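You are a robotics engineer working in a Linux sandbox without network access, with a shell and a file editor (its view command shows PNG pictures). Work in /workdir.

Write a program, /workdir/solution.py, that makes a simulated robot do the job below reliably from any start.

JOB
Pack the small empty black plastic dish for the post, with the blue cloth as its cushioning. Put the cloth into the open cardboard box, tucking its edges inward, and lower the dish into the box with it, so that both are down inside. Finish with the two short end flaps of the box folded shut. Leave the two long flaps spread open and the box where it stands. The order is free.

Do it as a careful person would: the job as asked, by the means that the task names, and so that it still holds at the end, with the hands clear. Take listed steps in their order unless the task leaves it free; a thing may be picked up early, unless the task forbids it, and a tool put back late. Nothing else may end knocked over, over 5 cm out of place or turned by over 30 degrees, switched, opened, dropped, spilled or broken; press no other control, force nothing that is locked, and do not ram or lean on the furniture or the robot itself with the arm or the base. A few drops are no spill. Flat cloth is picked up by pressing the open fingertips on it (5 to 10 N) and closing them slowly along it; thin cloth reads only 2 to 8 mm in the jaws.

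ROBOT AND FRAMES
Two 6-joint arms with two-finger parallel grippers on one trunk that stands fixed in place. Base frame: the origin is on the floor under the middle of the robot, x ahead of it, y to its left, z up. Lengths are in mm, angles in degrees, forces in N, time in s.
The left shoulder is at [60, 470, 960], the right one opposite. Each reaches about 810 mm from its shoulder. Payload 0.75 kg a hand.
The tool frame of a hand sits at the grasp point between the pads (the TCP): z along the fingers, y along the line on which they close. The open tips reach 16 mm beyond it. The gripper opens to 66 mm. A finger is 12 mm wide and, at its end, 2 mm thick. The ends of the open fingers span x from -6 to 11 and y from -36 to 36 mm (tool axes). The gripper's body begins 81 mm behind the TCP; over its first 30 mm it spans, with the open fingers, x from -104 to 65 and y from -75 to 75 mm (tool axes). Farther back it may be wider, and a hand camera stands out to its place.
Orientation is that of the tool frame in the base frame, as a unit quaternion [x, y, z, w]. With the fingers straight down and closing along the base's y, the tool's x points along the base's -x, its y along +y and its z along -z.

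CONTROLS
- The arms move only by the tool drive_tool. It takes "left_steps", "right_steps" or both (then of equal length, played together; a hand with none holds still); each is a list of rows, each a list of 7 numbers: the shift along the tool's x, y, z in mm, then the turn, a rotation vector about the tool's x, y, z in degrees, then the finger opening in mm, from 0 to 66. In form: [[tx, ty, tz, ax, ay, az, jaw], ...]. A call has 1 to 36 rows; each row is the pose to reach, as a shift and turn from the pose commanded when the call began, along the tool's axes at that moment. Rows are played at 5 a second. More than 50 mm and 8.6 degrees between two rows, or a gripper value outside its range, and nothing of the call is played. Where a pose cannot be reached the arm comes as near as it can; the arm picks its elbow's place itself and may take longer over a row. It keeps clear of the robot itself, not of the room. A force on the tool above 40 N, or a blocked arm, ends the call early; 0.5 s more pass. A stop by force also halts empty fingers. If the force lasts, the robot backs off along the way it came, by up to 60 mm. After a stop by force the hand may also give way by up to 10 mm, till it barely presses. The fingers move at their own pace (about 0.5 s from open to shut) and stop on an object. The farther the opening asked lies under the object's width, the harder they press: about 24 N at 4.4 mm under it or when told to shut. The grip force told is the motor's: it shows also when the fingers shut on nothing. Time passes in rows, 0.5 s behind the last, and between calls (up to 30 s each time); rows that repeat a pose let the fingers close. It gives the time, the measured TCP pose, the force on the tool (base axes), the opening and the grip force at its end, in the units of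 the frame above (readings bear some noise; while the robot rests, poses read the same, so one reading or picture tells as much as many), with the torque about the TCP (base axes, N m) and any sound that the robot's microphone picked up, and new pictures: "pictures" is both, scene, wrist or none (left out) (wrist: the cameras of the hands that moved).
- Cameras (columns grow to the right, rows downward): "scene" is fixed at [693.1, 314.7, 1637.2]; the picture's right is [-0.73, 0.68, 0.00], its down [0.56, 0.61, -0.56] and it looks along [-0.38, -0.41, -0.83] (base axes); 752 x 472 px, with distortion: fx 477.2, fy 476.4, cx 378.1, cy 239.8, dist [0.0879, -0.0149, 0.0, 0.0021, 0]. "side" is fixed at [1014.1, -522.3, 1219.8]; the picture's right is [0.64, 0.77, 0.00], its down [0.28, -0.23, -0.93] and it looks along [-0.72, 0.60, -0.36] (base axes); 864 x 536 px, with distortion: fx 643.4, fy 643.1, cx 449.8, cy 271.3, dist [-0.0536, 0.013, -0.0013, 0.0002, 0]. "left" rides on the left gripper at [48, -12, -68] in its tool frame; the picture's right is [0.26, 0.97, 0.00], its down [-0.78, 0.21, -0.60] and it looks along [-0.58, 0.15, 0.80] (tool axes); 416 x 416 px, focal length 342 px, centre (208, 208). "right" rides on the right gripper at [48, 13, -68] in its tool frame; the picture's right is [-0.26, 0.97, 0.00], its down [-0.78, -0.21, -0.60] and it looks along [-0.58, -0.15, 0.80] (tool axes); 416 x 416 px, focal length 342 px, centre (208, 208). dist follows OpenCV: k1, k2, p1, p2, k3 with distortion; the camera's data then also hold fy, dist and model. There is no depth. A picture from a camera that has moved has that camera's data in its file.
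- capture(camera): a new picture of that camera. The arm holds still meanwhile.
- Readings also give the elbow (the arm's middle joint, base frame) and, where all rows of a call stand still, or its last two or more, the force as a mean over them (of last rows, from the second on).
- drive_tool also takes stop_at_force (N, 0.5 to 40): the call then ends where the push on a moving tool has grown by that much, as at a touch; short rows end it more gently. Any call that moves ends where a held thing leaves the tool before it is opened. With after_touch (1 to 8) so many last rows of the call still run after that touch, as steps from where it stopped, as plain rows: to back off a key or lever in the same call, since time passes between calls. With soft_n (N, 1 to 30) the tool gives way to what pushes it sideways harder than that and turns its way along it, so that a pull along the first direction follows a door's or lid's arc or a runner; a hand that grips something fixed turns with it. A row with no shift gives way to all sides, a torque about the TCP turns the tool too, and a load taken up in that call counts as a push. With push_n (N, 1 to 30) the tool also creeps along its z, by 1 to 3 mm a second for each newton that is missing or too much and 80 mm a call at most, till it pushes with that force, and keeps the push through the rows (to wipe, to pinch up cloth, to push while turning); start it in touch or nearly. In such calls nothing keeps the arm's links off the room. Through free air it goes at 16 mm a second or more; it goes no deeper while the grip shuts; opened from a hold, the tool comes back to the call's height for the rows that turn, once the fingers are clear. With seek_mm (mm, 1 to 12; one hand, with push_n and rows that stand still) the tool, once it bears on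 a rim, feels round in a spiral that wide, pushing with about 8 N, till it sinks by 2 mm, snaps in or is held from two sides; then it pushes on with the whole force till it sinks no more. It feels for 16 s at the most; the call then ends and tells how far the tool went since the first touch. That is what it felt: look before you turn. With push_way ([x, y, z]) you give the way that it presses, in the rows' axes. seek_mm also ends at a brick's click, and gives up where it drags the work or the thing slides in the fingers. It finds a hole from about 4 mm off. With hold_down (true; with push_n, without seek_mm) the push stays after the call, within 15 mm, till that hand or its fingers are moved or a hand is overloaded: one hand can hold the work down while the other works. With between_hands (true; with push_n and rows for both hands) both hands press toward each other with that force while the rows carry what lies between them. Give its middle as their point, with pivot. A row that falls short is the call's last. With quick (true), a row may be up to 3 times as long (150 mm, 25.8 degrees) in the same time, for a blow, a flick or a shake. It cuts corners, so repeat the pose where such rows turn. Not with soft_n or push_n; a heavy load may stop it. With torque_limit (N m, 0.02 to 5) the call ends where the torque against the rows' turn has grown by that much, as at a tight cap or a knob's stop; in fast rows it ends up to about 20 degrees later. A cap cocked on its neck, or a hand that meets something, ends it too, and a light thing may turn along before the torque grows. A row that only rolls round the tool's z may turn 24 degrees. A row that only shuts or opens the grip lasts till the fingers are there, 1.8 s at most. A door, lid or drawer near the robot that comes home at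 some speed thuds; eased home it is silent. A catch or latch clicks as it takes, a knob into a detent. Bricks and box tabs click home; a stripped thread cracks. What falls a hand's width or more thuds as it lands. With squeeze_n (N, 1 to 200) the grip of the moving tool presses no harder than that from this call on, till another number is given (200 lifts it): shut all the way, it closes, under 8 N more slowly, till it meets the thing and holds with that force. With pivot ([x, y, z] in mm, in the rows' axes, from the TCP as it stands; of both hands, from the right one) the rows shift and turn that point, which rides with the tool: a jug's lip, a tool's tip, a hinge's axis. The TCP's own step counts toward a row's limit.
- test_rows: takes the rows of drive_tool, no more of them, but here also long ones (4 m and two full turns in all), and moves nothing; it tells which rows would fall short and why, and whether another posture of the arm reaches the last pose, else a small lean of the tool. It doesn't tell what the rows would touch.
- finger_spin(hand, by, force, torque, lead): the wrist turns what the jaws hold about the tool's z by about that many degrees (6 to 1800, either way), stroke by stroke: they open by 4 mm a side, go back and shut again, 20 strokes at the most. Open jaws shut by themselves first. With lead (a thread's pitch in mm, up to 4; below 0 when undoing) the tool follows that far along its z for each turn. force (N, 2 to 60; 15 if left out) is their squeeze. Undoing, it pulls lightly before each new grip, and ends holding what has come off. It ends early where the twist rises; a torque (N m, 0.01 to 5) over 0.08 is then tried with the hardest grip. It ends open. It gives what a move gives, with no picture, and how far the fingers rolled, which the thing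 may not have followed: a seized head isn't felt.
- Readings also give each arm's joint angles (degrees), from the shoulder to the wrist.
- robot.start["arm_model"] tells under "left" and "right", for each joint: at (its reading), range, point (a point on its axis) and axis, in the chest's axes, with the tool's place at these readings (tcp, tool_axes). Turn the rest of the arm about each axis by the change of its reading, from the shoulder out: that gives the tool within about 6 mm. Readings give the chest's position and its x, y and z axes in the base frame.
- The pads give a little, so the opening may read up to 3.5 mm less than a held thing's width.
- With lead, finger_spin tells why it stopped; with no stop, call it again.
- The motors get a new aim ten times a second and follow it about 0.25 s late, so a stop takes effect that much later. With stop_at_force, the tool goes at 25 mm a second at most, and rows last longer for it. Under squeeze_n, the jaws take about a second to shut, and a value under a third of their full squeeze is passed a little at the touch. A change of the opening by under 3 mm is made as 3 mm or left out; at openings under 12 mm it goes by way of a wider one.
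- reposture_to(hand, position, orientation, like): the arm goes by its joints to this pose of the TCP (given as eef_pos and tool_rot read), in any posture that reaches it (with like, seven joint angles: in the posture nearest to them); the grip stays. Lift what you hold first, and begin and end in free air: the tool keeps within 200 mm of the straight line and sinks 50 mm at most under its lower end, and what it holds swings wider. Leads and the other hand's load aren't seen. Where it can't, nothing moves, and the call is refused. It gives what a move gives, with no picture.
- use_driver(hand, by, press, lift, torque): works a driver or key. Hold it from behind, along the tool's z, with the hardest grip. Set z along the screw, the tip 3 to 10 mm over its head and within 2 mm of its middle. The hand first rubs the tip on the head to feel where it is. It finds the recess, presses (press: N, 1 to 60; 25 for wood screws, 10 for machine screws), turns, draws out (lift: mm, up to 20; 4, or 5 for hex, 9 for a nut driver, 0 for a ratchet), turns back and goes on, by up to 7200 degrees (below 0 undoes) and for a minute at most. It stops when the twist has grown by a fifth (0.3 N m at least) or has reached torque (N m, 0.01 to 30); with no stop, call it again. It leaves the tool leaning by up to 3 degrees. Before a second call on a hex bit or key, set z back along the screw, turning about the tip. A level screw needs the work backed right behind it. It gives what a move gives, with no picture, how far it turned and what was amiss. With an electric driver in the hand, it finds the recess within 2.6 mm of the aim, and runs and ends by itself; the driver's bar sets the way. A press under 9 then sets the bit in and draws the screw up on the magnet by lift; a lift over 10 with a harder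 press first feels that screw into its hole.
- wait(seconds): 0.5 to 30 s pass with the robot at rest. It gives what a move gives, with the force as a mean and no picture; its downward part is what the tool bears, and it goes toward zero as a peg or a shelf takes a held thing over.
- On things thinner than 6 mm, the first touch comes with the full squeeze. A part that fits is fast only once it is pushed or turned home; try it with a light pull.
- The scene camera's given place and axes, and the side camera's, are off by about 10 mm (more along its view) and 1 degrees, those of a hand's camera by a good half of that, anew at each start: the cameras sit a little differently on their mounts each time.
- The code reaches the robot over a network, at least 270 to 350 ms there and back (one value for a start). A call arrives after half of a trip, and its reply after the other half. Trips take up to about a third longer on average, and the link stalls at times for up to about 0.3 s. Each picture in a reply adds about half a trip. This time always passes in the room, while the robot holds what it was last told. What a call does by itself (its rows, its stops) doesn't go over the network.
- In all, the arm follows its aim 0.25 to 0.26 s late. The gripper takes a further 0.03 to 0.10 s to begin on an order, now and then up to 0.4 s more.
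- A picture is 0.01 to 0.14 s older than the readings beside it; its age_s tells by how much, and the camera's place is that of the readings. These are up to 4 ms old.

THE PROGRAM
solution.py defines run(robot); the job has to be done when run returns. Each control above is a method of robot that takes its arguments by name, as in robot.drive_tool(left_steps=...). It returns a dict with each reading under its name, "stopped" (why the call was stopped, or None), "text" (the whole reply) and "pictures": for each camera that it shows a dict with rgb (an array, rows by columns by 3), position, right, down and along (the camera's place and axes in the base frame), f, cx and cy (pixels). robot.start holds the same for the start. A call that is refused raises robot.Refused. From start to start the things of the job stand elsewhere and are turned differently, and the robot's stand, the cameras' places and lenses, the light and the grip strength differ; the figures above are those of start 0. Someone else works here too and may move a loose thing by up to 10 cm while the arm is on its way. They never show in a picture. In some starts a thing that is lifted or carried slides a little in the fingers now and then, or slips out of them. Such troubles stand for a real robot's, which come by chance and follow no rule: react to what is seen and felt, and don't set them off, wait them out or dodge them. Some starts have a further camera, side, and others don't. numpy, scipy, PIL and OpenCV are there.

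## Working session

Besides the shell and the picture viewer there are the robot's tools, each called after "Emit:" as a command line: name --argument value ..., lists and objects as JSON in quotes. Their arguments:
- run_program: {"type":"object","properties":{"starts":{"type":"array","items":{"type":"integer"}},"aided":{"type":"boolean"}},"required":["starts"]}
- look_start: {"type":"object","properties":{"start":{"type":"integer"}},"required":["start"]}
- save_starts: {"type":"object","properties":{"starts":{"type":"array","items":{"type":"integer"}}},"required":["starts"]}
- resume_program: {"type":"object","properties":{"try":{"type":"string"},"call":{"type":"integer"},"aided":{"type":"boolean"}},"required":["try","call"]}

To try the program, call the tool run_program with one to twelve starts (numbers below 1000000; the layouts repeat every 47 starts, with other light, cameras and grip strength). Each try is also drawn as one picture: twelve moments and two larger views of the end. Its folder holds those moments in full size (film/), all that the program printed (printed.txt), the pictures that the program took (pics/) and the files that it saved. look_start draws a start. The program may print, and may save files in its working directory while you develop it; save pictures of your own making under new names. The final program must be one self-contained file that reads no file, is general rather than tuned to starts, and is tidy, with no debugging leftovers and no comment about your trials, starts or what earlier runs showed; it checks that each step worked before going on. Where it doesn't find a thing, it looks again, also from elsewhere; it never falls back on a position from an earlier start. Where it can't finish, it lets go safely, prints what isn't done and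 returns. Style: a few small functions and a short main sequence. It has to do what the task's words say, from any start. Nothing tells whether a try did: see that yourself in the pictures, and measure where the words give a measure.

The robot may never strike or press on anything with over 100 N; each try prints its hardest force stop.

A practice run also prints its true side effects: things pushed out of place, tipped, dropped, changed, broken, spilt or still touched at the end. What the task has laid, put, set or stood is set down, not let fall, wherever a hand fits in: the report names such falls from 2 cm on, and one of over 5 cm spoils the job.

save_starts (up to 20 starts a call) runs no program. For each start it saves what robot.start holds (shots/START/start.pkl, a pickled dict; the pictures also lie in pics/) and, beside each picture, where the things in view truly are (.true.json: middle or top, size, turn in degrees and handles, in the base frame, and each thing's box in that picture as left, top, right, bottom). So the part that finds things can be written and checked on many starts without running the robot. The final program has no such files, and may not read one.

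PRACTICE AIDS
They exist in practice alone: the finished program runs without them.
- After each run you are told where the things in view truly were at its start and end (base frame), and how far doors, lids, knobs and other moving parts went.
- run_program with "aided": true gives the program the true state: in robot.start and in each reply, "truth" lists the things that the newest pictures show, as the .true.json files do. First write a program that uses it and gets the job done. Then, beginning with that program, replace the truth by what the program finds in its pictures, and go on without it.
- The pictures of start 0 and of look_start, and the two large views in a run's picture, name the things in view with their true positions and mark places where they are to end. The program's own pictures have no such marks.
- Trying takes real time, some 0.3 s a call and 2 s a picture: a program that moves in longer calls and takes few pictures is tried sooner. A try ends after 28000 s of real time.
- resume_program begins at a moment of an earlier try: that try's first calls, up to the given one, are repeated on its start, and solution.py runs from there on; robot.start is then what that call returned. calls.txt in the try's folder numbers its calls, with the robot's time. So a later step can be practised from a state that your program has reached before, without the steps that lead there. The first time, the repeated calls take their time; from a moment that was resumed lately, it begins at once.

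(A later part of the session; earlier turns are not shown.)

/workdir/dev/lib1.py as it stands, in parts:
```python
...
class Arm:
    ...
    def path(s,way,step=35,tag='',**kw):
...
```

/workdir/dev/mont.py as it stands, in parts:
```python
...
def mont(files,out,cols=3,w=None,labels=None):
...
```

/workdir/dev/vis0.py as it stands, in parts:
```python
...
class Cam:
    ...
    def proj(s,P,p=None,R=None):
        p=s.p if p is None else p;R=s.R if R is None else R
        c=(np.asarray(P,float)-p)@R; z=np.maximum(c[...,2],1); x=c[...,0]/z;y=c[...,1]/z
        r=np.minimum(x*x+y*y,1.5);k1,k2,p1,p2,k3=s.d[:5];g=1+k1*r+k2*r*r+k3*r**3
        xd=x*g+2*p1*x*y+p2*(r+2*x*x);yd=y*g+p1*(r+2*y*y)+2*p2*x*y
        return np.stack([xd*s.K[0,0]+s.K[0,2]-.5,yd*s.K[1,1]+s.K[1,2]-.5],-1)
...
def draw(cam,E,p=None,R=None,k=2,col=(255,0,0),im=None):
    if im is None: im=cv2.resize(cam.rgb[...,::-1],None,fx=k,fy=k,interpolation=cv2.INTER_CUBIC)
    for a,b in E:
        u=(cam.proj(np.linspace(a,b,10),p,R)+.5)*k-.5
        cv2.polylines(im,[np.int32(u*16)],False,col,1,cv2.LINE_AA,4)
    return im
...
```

View /workdir/dev/m1.png

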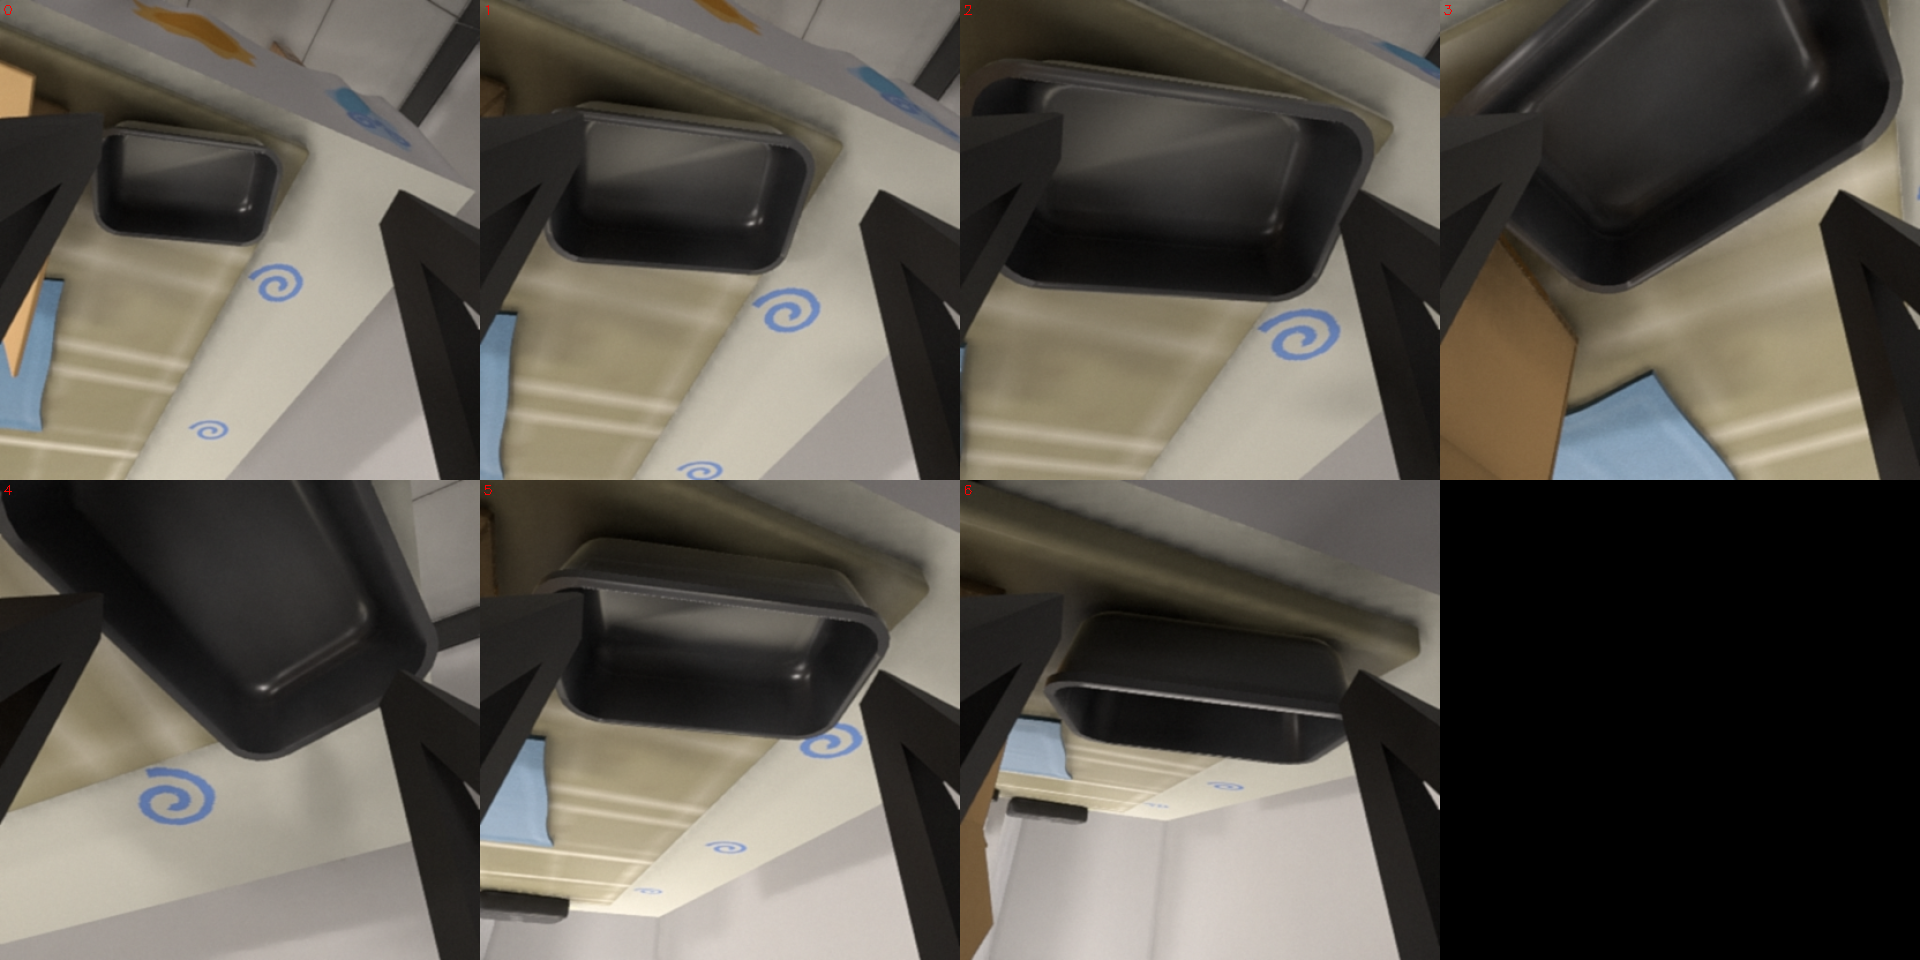

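View /workdir/dev/m2.png

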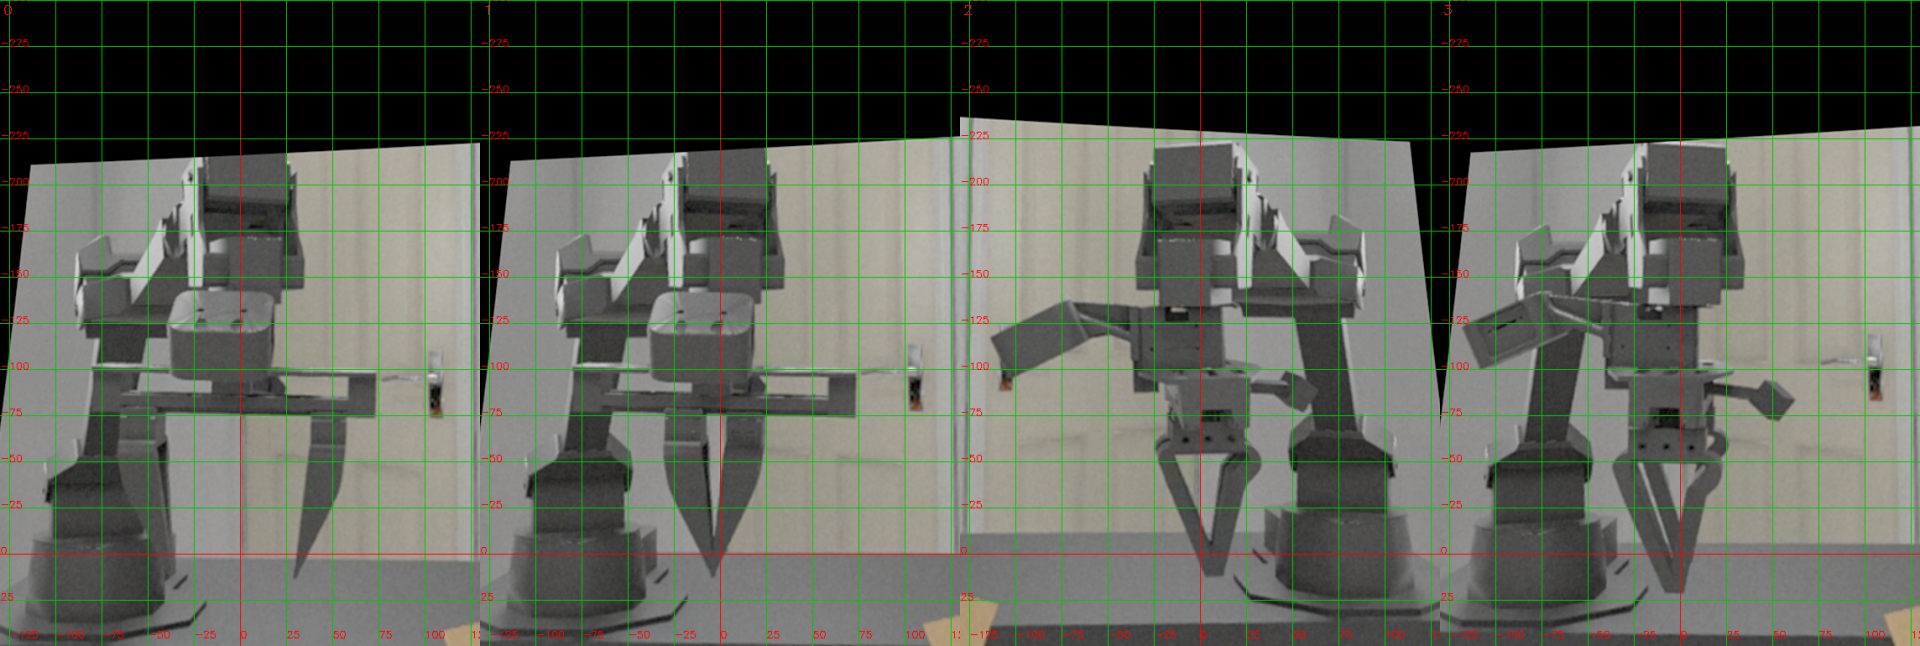

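```bash
cd /workdir; cat > dev/an6.py <<'E'
import sys;sys.path.insert(0,'dev')
from vis0 import *;from mont import mont
def cuboid(x0,x1,y0,y1,z0,z1):
    q=[(x0,y0),(x1,y0),(x1,y1),(x0,y1)];E=[]
    for i in range(4):
        a,b=q[i],q[(i+1)%4];E+=[((*a,z0),(*b,z0)),((*a,z1),(*b,z1)),((*a,z0),(*a,z1))]
    return np.array(E,float)
ims=[]
for s,cn in((2,'scene'),(14,'side'),(9,'side'),(1,'side')):
    c=Cam(pickle.load(open(f'shots/{s}/start.pkl','rb'))['pictures'][cn])
    ims.append(draw(c,cuboid(-150,170,-580,580,785,833),k=1))
mont(ims,'dev/m1.png',2,750)
# dish profile
from scipy.optimize import least_squares
from scipy.ndimage import map_coordinates
def ring(a,b,r,z,n=80):
    t=np.linspace(0,2*np.pi,n,endpoint=False);P=[]
    for k,(sx,sy) in enumerate(((1,1),(-1,1),(-1,-1),(1,-1))):
        for u in np.linspace(0,np.pi/2,8)+k*np.pi/2:P.append((sx*(a-r)+r*np.cos(u),sy*(b-r)+r*np.sin(u),z))
    return np.array(P)
log=pickle.load(open('runs/009_start30/log.pkl','rb'))
ims=[]
pts={2:[(968,100),(1000,60),(1100,68),(1300,93),(1350,110),(1373,150),(1345,225),(1315,285),(1270,300),(1150,295),(1035,287),(1005,268)],
 5:[(545,577),(580,568),(700,582),(850,604),(889,640),(860,700),(810,738),(700,732),(595,722),(560,695)],
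 6:[(1047,686),(1070,673),(1200,688),(1335,710),(1290,763),(1200,757),(1105,745),(1070,722)]}
for i,P in pts.items():
    c=Cam(log[i]['pictures']['left']);P=(np.array(P)-[(i%4)*480,(i//4)*480])*416/480
    def rr(x,*a): return ring(*a)@Rot.from_euler('zyx',[149+90+x[3],x[4],x[5]],degrees=True).as_matrix().T+[505+x[0],160+x[1],761+x[2]]
    def f(x):
        U=np.float32(c.proj(rr(x,61,39,16,37)));return np.r_[[cv2.pointPolygonTest(U,tuple(map(float,p)),True) for p in P],x[:3]/10,x[3:]/3]
    x=least_squares(f,np.zeros(6)+.1,diff_step=1e-2,x_scale=1).x;print(x,f(x))
    c.rgb=np.uint8(255*(c.rgb/255)**.55);im=None
    for a,col in(((61,39,16,38),(255,0,0)),((52,30,10,0),(0,0,255)),((58,36,13,38),(0,255,0))):
        Q=rr(x,*a);im=draw(c,np.stack([Q,np.roll(Q,1,0)],1),col=col,im=im,k=1.5)
    ims.append(im)
mont(ims,'dev/m2.png',3,624)
E
python3 dev/an6.py
```

```text
[-7.5 -0.6  5.7  2.5 -2.5 -5.5] [-0.5 -0.  -0.7 -3.2  3.7 -0.9 -0.9  1.3  0.5 -1.7 -1.5  2.  -0.7 -0.1  0.6  0.8 -0.8 -1.8]
[-7.8  7.   6.1  2.9 -1.8 -5.1] [ 0.4 -0.1 -1.2  1.3  2.2 -3.5  1.8 -0.1 -0.2 -0.8 -0.8  0.7  0.6  1.  -0.6 -1.7]
[ 7.   7.1 -1.2  5.7 -3.6 -4.2] [-0.5 -0.1 -0.2  0.   0.5 -0.9 -0.3  1.   0.7  0.7 -0.1  1.9 -1.2 -1.4]
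```

View /workdir/dev/m1.png

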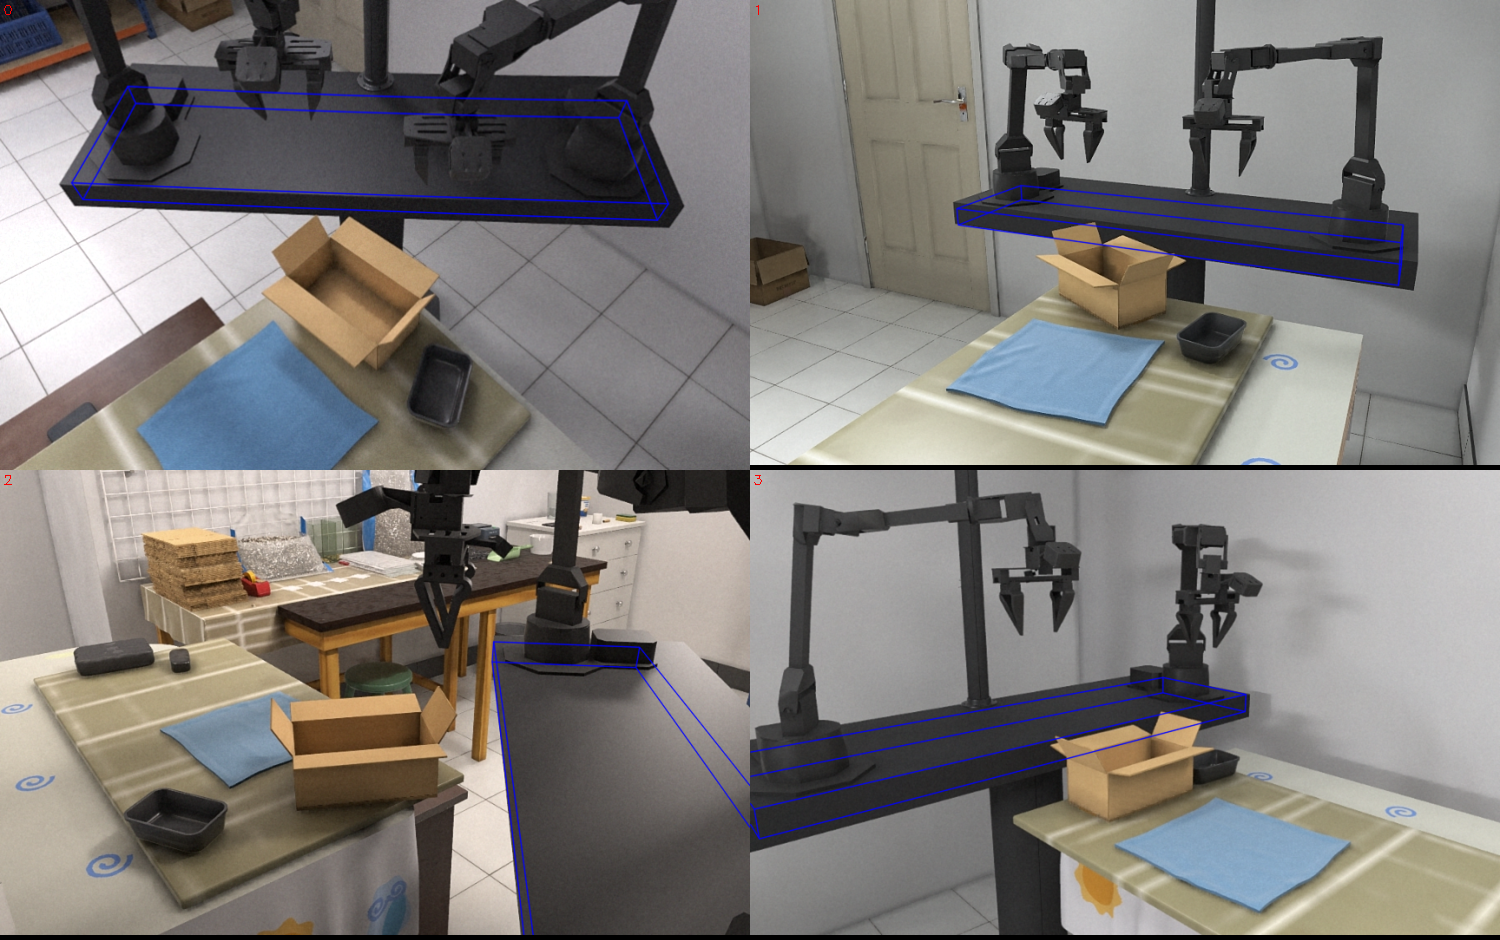

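View /workdir/dev/m2.png

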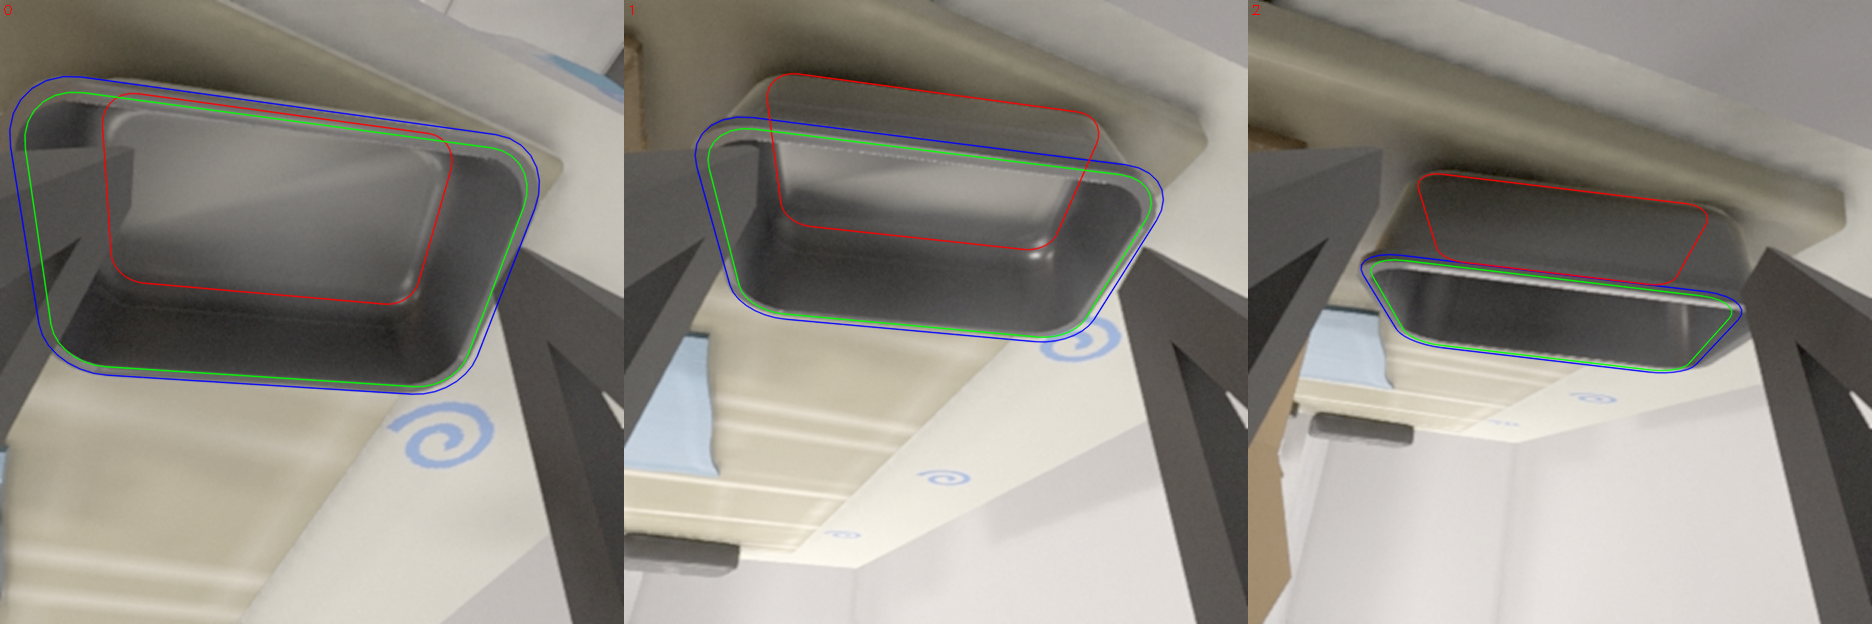

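```bash
cd /workdir && ls && ls dev runs && cat dev/lib1.py
```

```text
dev
pics
runs
shots
solution.py
start0
dev:
an1.py
an2.py
an3.py
an4.py
an5.py
an6.py
e1.py
e2.py
e3.py
e4.py
kin.py
lib0.py
lib1.py
m1.png
m2.png
mont.py
tab.py
vis0.py

runs:
004_start2
005_start4
006_start4
006_start7
007_start4
008_start4
009_start30
import numpy as np, cv2, time, pickle
from scipy.spatial.transform import Rotation as Rot
np.set_printoptions(precision=1, suppress=True, linewidth=200)
UP=np.array([0,0,1.])
def turn(axis, deg): return Rot.from_rotvec(np.asarray(axis, float) * deg, degrees=True).as_matrix()
def unit(v): v=np.asarray(v,float); return v/np.linalg.norm(v)
def down(yaw): return turn(UP, yaw) @ np.diag([-1.0, 1.0, -1.0])
def rotvec(R): return Rot.from_matrix(R).as_rotvec(degrees=True)
L1,L2,L3=305.9,300.0,199.7
class Arm:
    def __init__(s, rig, side):
        s.rig=rig; s.side=side; s.shoulder=np.array([60.,470 if side=='left' else -470,960])
        s.jaw=66.0 if rig.last[side+'_opening']>60 else (0.0 if rig.last[side+'_grasp_force']>3 else rig.last[side+'_opening'])
        s.cmd=s.read(); s.aim=s.cmd; s.lag=np.array([0.,0.])
    def read(s):
        r=s.rig.last; return np.array(r[s.side+'_eef_pos'],float), Rot.from_quat(r[s.side+'_tool_rot']).as_matrix()
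    def force(s): return np.array(s.rig.last[s.side+'_force'])
    def posture(s,p,R):
        d=p-L3*R[:,2]-s.shoulder; r=np.hypot(d[0],d[1]); D=np.hypot(r,d[2]); out=np.array([d[0],d[1],0])/r
        e1=np.arctan2(d[2],r)+np.arccos(np.clip((L1**2+D**2-L2**2)/(2*L1*D),-1,1))
        elbow=s.shoulder+L1*(out*np.cos(e1)+UP*np.sin(e1)); e2=np.arctan2(d[2]-L1*np.sin(e1),r-L1*np.cos(e1))
        return np.degrees([-e1,e1-e2]),elbow,np.cross(UP,out),D
    def lifted(s,p,R,lag):
        _,elbow,axis,_=s.posture(p,R)
        A,B=turn(axis,-lag[0]),turn(axis,-lag[1])
        return s.shoulder+A@(elbow+B@(p-elbow)-s.shoulder),A@B@R
    def leaned(s,p,lean,roll=0):
        d=np.array(p[:2])-s.shoulder[:2]
        return turn(UP,np.degrees(np.arctan2(d[1],d[0])))@turn([0,1,0],-lean)@down(0)@turn(UP,roll)
    def auto(s,p,roll=0,lo=0,D=575):
        for a in range(lo,90):
            if s.posture(np.array(p,float),s.leaned(p,a,roll))[3]<D: break
        return s.leaned(p,a,roll)
    def sync(s,p=None,R=None):
        if p is None: p,R=s.read()
        p=np.array(p,float)
        s.rig.take(s.rig.robot.reposture_to(hand=s.side,position=p.tolist(),orientation=Rot.from_matrix(R).as_quat().tolist()))
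        s.cmd=(p,R); s.aim=s.read(); s.lag=s.posture(*s.aim)[0]-s.posture(p,R)[0]
        s.lag=np.clip([s.lag[0]+s.lag[1]/2-.15,.3],0,3)
        s.log('sync')
    def log(s,tag,rep=None):
        p,R=s.read()
        print(f"{tag} {s.side} t={s.rig.last['t']} aim={s.aim[0]} err={p-s.aim[0]} rot={rotvec(R@s.aim[1].T)} lag={s.lag} F={s.force()} open={s.rig.last[s.side+'_opening']} grip={s.rig.last[s.side+'_grasp_force']} stop={s.rig.last['stopped']} real={time.time()-s.rig.t0:.0f}")
    def path(s,way,step=35,tag='',**kw):
        poses=[];(p,R),j=s.aim,s.jaw;q=s.posture(p,R)[0];last=s.cmd
        for p1,R1,j1 in way:
            p1=p if p1 is None else np.array(p1,float);R1=R if R1 is None else R1;j1=j if j1 is None else j1
            w=rotvec(R.T@R1);n=int(max(1,np.ceil(np.linalg.norm(p1-p)/step),np.ceil(np.linalg.norm(w)/7)))
            for a in np.arange(1,n+1)/n:
                pi,Ri=p+a*(p1-p),R@turn(w,a);qi=s.posture(pi,Ri)[0];dq=qi-q;q=qi
                reach=np.hypot(*(pi-s.shoulder)[:2])
                s.lag=np.clip(s.lag-6*dq,[.25,-.2],[.0049*reach,.9])
                c=s.lifted(pi,Ri,s.lag)
                v=rotvec(last[1].T@c[1]);m=int(max(1,np.ceil(np.linalg.norm(c[0]-last[0])/49),np.ceil(np.linalg.norm(v)/8.5)))
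                poses+=[(last[0]+b*(c[0]-last[0]),last[1]@turn(v,b),j+a*(j1-j)) for b in np.arange(1,m+1)/m];last=c
            p,R,j=p1,R1,j1
        s.aim=(p,R);s.jaw=j
        while poses:
            part,poses=poses[:36],poses[36:];p0,R0=s.cmd
            rows=[np.r_[R0.T@(p-p0),rotvec(R0.T@R),j].tolist() for p,R,j in part]
            rep=s.rig.take(s.rig.robot.drive_tool(**{s.side+'_steps':rows},**kw));s.cmd=part[-1][:2]
        s.log(tag);return rep
    def go(s,p=None,R=None,jaw=None,**kw): return s.path([(p,R,jaw)],**kw)
class Rig:
    def __init__(s, robot):
        s.robot=robot;s.truth={};s.t0=time.time();s.take(robot.start);s.left=Arm(s,'left');s.right=Arm(s,'right')
    def take(s, rep):
        if 'left_eef_pos' in rep: s.last = rep
        for t in rep.get('truth') or []: s.truth[t['name']] = t
        return rep
    def cap(s, cam): return s.take(s.robot.capture(camera=cam))['pictures'][cam]
    def tell(s):
        T=s.truth;b=T['open cardboard box'];d=T['small plastic tub']
        print('   box',b['centre'],b['yaw'],b['tilt'],'flaps',[T[n+' box flap']['now'] for n in('left','right','front','rear')],'tub',d['centre'],d['yaw'],d['tilt'],d['foot_top_z'],'cloth',T['wiping cloth']['centre'],T['wiping cloth']['top_z'])
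```

```bash
cd /workdir && cat dev/e3.py && cat dev/e4.py && cat dev/vis0.py && cat dev/an4.py && cat dev/kin.py
```

```text
def run(robot):
    g = Rig(robot); a=g.right
    g.left.sync([250,380,1080],down(0))
    name='right box flap'
    def frame():
        f=g.truth[name];piv=np.array(f['pivot']);bc=np.array(g.truth['open cardboard box']['centre']);return piv,unit((bc-piv)*[1,1,0])
    piv,u=frame();v=np.cross(UP,u)
    def pose(th,r,lean=0,side=0):
        d=u*np.sin(np.radians(th))+UP*np.cos(np.radians(th));n=np.cross(v,d)
        z=-d;y=-n;R=np.array([np.cross(y,z),y,z]).T@turn([0,1,0],lean)
        return piv+d*r-n*1.5+n*side-16*R[:,2],R
    p,R=pose(0,90);print(R)
    a.sync(p,R);a.go(*pose(0,70,side=-12),60,pictures='both');g.tell()
    a.go(*pose(0,12,side=-12),60,step=15,pictures='both');g.tell()
    a.path([(*pose(0,12,side=-12*j/60),j) for j in (50,40,30,20,10,0)],pictures='both');g.tell()
    a.path([(*pose(t,12),0) for t in (5,10,15,20)],pictures='both');g.tell()
    a.path([(*pose(t,12),0) for t in (25,30,35,40)],pictures='both');g.tell()
    a.go(*pose(40,12,side=-6),25,pictures='both');g.tell()
    a.go(*pose(40,75,side=-6),25,pictures='both');g.tell()
    piv,u=frame()
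    R=down(19);at=lambda U,W: piv+u*U+UP*W-16*R[:,2]
    a.go(at(20,70),R,0);a.go(at(20,28),step=8,pictures='scene');g.tell()
    a.go(at(30,15),step=6,pictures='scene');g.tell()
    for W in (2,-6,-14,-22):
        a.go(at(32,W),step=8,pictures='scene');g.tell()
        a.go(at(32,45),step=15,pictures='scene');g.tell()
    g.take(robot.wait(seconds=10));g.cap('scene');g.tell()
    a.go(at(35,100))
def run(robot):
    g = Rig(robot); a=g.left; log=[]
    d=g.truth['small plastic tub'];c=np.array(d['centre'])
    g.right.sync([250,-380,1080],down(0))
    a.sync(c+[-60,40,200],a.auto(c+[-60,40,200]))
    rad=unit((c-a.shoulder)*[1,1,0])
    for back,z,lean,roll in [(100,980,0,0),(60,900,0,0),(30,850,0,0),(0,850,0,45),(0,850,0,-45),(60,860,20,0),(100,830,35,0)]:
        p=c-rad*back;p[2]=z
        log.append(a.go(p,a.auto(p,roll,lean),pictures='wrist'))
    a.go([450,200,1050],a.auto([450,200,1050]));a.go([300,350,1080],down(0))
    b=g.right
    cam=robot.start['pictures']['side'];v=cam['position']-np.array([600,-200,1030]);yaw=np.degrees(np.arctan2(v[1],v[0]))
    for y,j in((0,66),(0,0),(90,0),(-90,66)):
        b.sync([560,-250,1000],down(yaw+y));b.go(jaw=j);log.append((b.read(),g.cap('side')))
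    pickle.dump(log,open('log.pkl','wb'))
import numpy as np, cv2, pickle, json
from scipy.spatial.transform import Rotation as Rot
np.set_printoptions(precision=1, suppress=True, linewidth=200)
class Cam:
    def __init__(s,pic):
        s.rgb=pic['rgb']; s.p=np.array(pic['position'],float)
        s.R=Rot.from_matrix(np.array([pic['right'],pic['down'],pic['along']]).T).as_matrix()
        s.K=np.array([[pic['f'],0,pic['cx']],[0,pic.get('fy',pic['f']),pic['cy']],[0,0,1.]]); s.d=np.array(pic.get('dist',np.zeros(5)),float)
    def proj(s,P,p=None,R=None):
        p=s.p if p is None else p;R=s.R if R is None else R
        c=(np.asarray(P,float)-p)@R; z=np.maximum(c[...,2],1); x=c[...,0]/z;y=c[...,1]/z
        r=np.minimum(x*x+y*y,1.5);k1,k2,p1,p2,k3=s.d[:5];g=1+k1*r+k2*r*r+k3*r**3
        xd=x*g+2*p1*x*y+p2*(r+2*x*x);yd=y*g+p1*(r+2*y*y)+2*p2*x*y
        return np.stack([xd*s.K[0,0]+s.K[0,2]-.5,yd*s.K[1,1]+s.K[1,2]-.5],-1)
def boxedges():
    E=[]
    a,b,H=101,55,86
    for sx in(1,-1):
        t=np.radians(30);tip=np.array([a+55*np.sin(t),H+55*np.cos(t)]);w=54
        q=[(sx*a,-w,H),(sx*tip[0],-w,tip[1]),(sx*tip[0],w,tip[1]),(sx*a,w,H)]
        E+=[(q[i],q[(i+1)%4]) for i in range(4)]
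        t=np.radians(80);tip=np.array([b+55*np.sin(t),89+55*np.cos(t)]);w=103
        q=[(-w,sx*b,89),(-w,sx*tip[0],tip[1]),(w,sx*tip[0],tip[1]),(w,sx*b,89)]
        E+=[(q[i],q[(i+1)%4]) for i in range(4)]
    q=[(a,b,6),(-a,b,6),(-a,-b,6),(a,-b,6)];E+=[(q[i],q[(i+1)%4]) for i in range(4)];E+=[(p,(p[0],p[1],H)) for p in q]
    q=[(104,58,0),(-104,58,0),(-104,-58,0),(104,-58,0)];E+=[(q[i],q[(i+1)%4]) for i in range(4)]
    return np.array(E,float)
def place(P,x,y,yaw,z=761): return P@Rot.from_euler('z',yaw,degrees=True).as_matrix().T+[x,y,z]
def draw(cam,E,p=None,R=None,k=2,col=(255,0,0),im=None):
    if im is None: im=cv2.resize(cam.rgb[...,::-1],None,fx=k,fy=k,interpolation=cv2.INTER_CUBIC)
    for a,b in E:
        u=(cam.proj(np.linspace(a,b,10),p,R)+.5)*k-.5
        cv2.polylines(im,[np.int32(u*16)],False,col,1,cv2.LINE_AA,4)
    return im
def truth(s):
    T={}
    for c in ['left','right','side','scene']:
        try:
            for t in json.load(open(f'shots/{s}/pics/000_{c}.true.json'))['things']: T[t['name']]=t
        except FileNotFoundError: pass
    return T
import sys;sys.path.insert(0,'dev')
from vis0 import *;from mont import mont
from scipy.optimize import least_squares
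from scipy.ndimage import map_coordinates
# geometry parameters: short flap len, width, pivot z, long flap len, width, pivot z, pivots a,b
G0=np.array([55,54,86,55,103,89,101,55.])
def model(g):
    F=[];E=[]
    ls,ws,zs,ll,wl,zl,a,b=g
    for sx in(1,-1):
        t=np.radians(30);tip=np.array([a+ls*np.sin(t),zs+ls*np.cos(t)])
        q=[(sx*a,-ws,zs),(sx*tip[0],-ws,tip[1]),(sx*tip[0],ws,tip[1]),(sx*a,ws,zs)];F.append(q)
        E+=[(q[i],q[(i+1)%4]) for i in range(4)]
        t=np.radians(80);tip=np.array([b+ll*np.sin(t),zl+ll*np.cos(t)])
        q=[(-wl,sx*b,zl),(-wl,sx*tip[0],tip[1]),(wl,sx*tip[0],tip[1]),(wl,sx*b,zl)];F.append(q)
        E+=[(q[i],q[(i+1)%4]) for i in range(4)]
    q=[(101,55,6),(-101,55,6),(-101,-55,6),(101,-55,6)]
    for i in range(4):
        u,v=q[i],q[(i+1)%4];F.append([u,v,(v[0],v[1],87),(u[0],u[1],87)])
    E+=[(p,(p[0],p[1],86)) for p in q]
    return np.array(F,float),np.array(E,float)
def visible(P,eye,F):
    o=F[:,0];u=F[:,1]-o;v=F[:,3]-o;n=np.cross(u,v);d=eye-P;L=np.linalg.norm(d,axis=1,keepdims=True);d=d/L
    t=np.einsum('pfk,fk->pf',o[None]-P[:,None],n)/(d@n.T+1e-9)
    X=P[:,None]+t[...,None]*d[:,None]-o[None]
    a=np.einsum('pfk,fk->pf',X,u)/(u*u).sum(1);b=np.einsum('pfk,fk->pf',X,v)/(v*v).sum(1)
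    return ~((t>4)&(t<L)&(a>-.01)&(a<1.01)&(b>-.01)&(b<1.01)).any(1)
def samples(E):
    I=[];A=[]
    for i,(a,b) in enumerate(model(G0)[1]):
        n=int(np.linalg.norm(b-a)/4);I+=[i]*n;A+=list(np.linspace(.06,.94,n))
    I=np.array(I);A=np.array(A)[:,None];return E[I,0]*(1-A)+E[I,1]*A,(E[I,1]-E[I,0])/np.linalg.norm(E[I,1]-E[I,0],axis=1)[:,None]
def campose(c,x,B):
    R=Rot.from_rotvec(x[3:6],degrees=True).as_matrix()@c.R; p=c.p+x[:3]
    return B[0].T@(p-B[1]),B[0].T@R
def fit(c,B,g,x=None):
    F,E=model(g);P,T=samples(E);x=np.zeros(6) if x is None else x
    im=np.log(cv2.GaussianBlur(c.rgb.astype(np.float32),(0,0),1)+10)
    ch=[im.mean(2),2.5*(im[...,0]-im[...,1]),2.5*(im[...,1]-im[...,2])]
    dark=cv2.dilate(np.uint8((c.rgb.max(2)<90)&(np.abs(im[...,0]-im[...,2])<.25)),np.ones((7,7)))
    for r in(24,16,10,6,4,3):
        p,R=campose(c,x,B);u=c.proj(P,p,R);t=c.proj(P+T,p,R)-u;t/=np.linalg.norm(t,axis=1)[:,None];n=t[:,::-1]*[1,-1]
        ok=visible(P,p,F)&(u>2).all(1)&(u<413).all(1)&((P-p)@R[:,2]>30)
        s=np.arange(-r-1,r+1.1,.5);U=u[ok,None]+s[None,:,None]*n[ok,None]
        V=np.array([map_coordinates(k,[U[...,1],U[...,0]],order=1,mode='nearest') for k in ch])
        Gd=np.linalg.norm(V[:,:,4:]-V[:,:,:-4],axis=0);ss=s[2:-2]
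        dk=map_coordinates(dark,[U[...,1],U[...,0]],order=0,mode='nearest')[:,2:-2]>0
        Gd[dk]=0
        k=(Gd*np.exp(-.5*(ss/r)**2)).argmax(1);gm=Gd[np.arange(len(k)),k];good=(gm>.05)&~dk[:,len(ss)//2]
        Q=(u[ok]+ss[k,None]*n[ok])[good];N=n[ok][good];idx=np.nonzero(ok)[0][good]
        f=lambda x:np.r_[((c.proj(P[idx],*campose(c,x,B))-Q)*N).sum(1),x[:3]/30,x[3:]/10]
        o=least_squares(f,x,loss='cauchy',f_scale=max(r/4,.8));x=o.x
    return x,(idx,Q,N),o.fun[:-6]
V=[]
for s in (4,7):
    log=pickle.load(open(f'runs/006_start{s}/log.pkl','rb'));b=truth(s)['open cardboard box']
    B=(Rot.from_euler('z',b['yaw'],degrees=True).as_matrix(),np.array([*b['centre'][:2],761]))
    for l in log:
        if l['rep'].get('pictures'): V.append(dict(c=Cam(l['rep']['pictures'][l['h']]),B=B,l=l,x=None,s=s))
g=G0.copy()
for it in range(3):
    for v in V: v['x'],v['m'],v['r']=fit(v['c'],v['B'],g,v['x'])
    use=[v for v in V if np.mean(np.abs(v['r'])<1.5)>.6]
    from scipy.sparse import lil_matrix
    def f(y):
        P,_=samples(model(y[:8])[1])
        return np.concatenate([((v['c'].proj(P[v['m'][0]],*campose(v['c'],y[8+6*i:14+6*i],v['B']))-v['m'][1])*v['m'][2]).sum(1) for i,v in enumerate(use)]+[(y[:8]-G0)/2])
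    n=[len(v['m'][0]) for v in use];S=lil_matrix((sum(n)+8,8+6*len(use)));S[:,:8]=1
    for i in range(len(use)):S[sum(n[:i]):sum(n[:i+1]),8+6*i:14+6*i]=1
    o=least_squares(f,np.r_[g,np.concatenate([v['x'] for v in use])],jac_sparsity=S,loss='cauchy',max_nfev=15);g=o.x[:8];print(len(use),g)
ims=[]
for v in V:
    v['x'],v['m'],v['r']=fit(v['c'],v['B'],g,v['x'])
    c,x,l=v['c'],v['x'],v['l'];h=l['h'];Rt=Rot.from_quat(l['rep'][h+'_tool_rot']).as_matrix();pt=np.array(l['rep'][h+'_eef_pos'])
    dR=Rot.from_rotvec(x[3:],degrees=True).as_matrix()
    true=c.p+x[:3]+dR@(pt-c.p)
    print(v['s'],h,pt,'q',np.array(l['rep'][h+'_joint angles'])[[4,5,6]],'tcp err',true-pt,'tool',Rt.T@(true-pt),'rot',x[3:],'tool',Rt.T@x[3:],len(v['r']),'%.2f'%np.mean(np.abs(v['r'])<1.5))
    ims.append(draw(c,model(g)[1],*campose(c,x,v['B']),k=1))
mont(ims[::3],'dev/m1.png',5,380)
import numpy as np
from scipy.spatial.transform import Rotation as Rot
IDX=[0,1,3,4,5,6]
class Kin:
    def __init__(s,model,chest=np.array([0,0,960.])):
        s.at=np.array(model['at'])[IDX]; s.pt=np.array(model['point'])[IDX]+chest
        s.ax=np.array(model['axis'])[IDX]; s.ax/=np.linalg.norm(s.ax,axis=1)[:,None]
        s.tcp=np.array(model['tcp'])+chest; s.R=Rot.from_matrix(np.array(model['tool_axes']).T).as_matrix()
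        s.rng=np.array(model['range'])[IDX]
    def fk(s,q):
        R=np.eye(3);t=np.zeros(3);P=[];A=[]
        for i in range(6):
            P.append(R@s.pt[i]+t);A.append(R@s.ax[i])
            Q=Rot.from_rotvec(s.ax[i]*np.radians(q[i]-s.at[i])).as_matrix()
            t=t+R@(s.pt[i]-Q@s.pt[i]);R=R@Q
        return R@s.tcp+t,R@s.R,np.array(P),np.array(A)
    def jac(s,q):
        p,R,P,A=s.fk(q)
        return np.vstack([np.cross(A,p-P).T,A.T])
    def ik(s,p,R,q):
        q=np.array(q,float)
        for _ in range(30):
            a,B,P,A=s.fk(q);J=np.vstack([np.cross(A,a-P).T,A.T])
            e=np.r_[p-a,Rot.from_matrix(R@B.T).as_rotvec()]
            q+=np.degrees(np.linalg.solve(J,e))
            if np.abs(e).max()<1e-4:break
        return q
```

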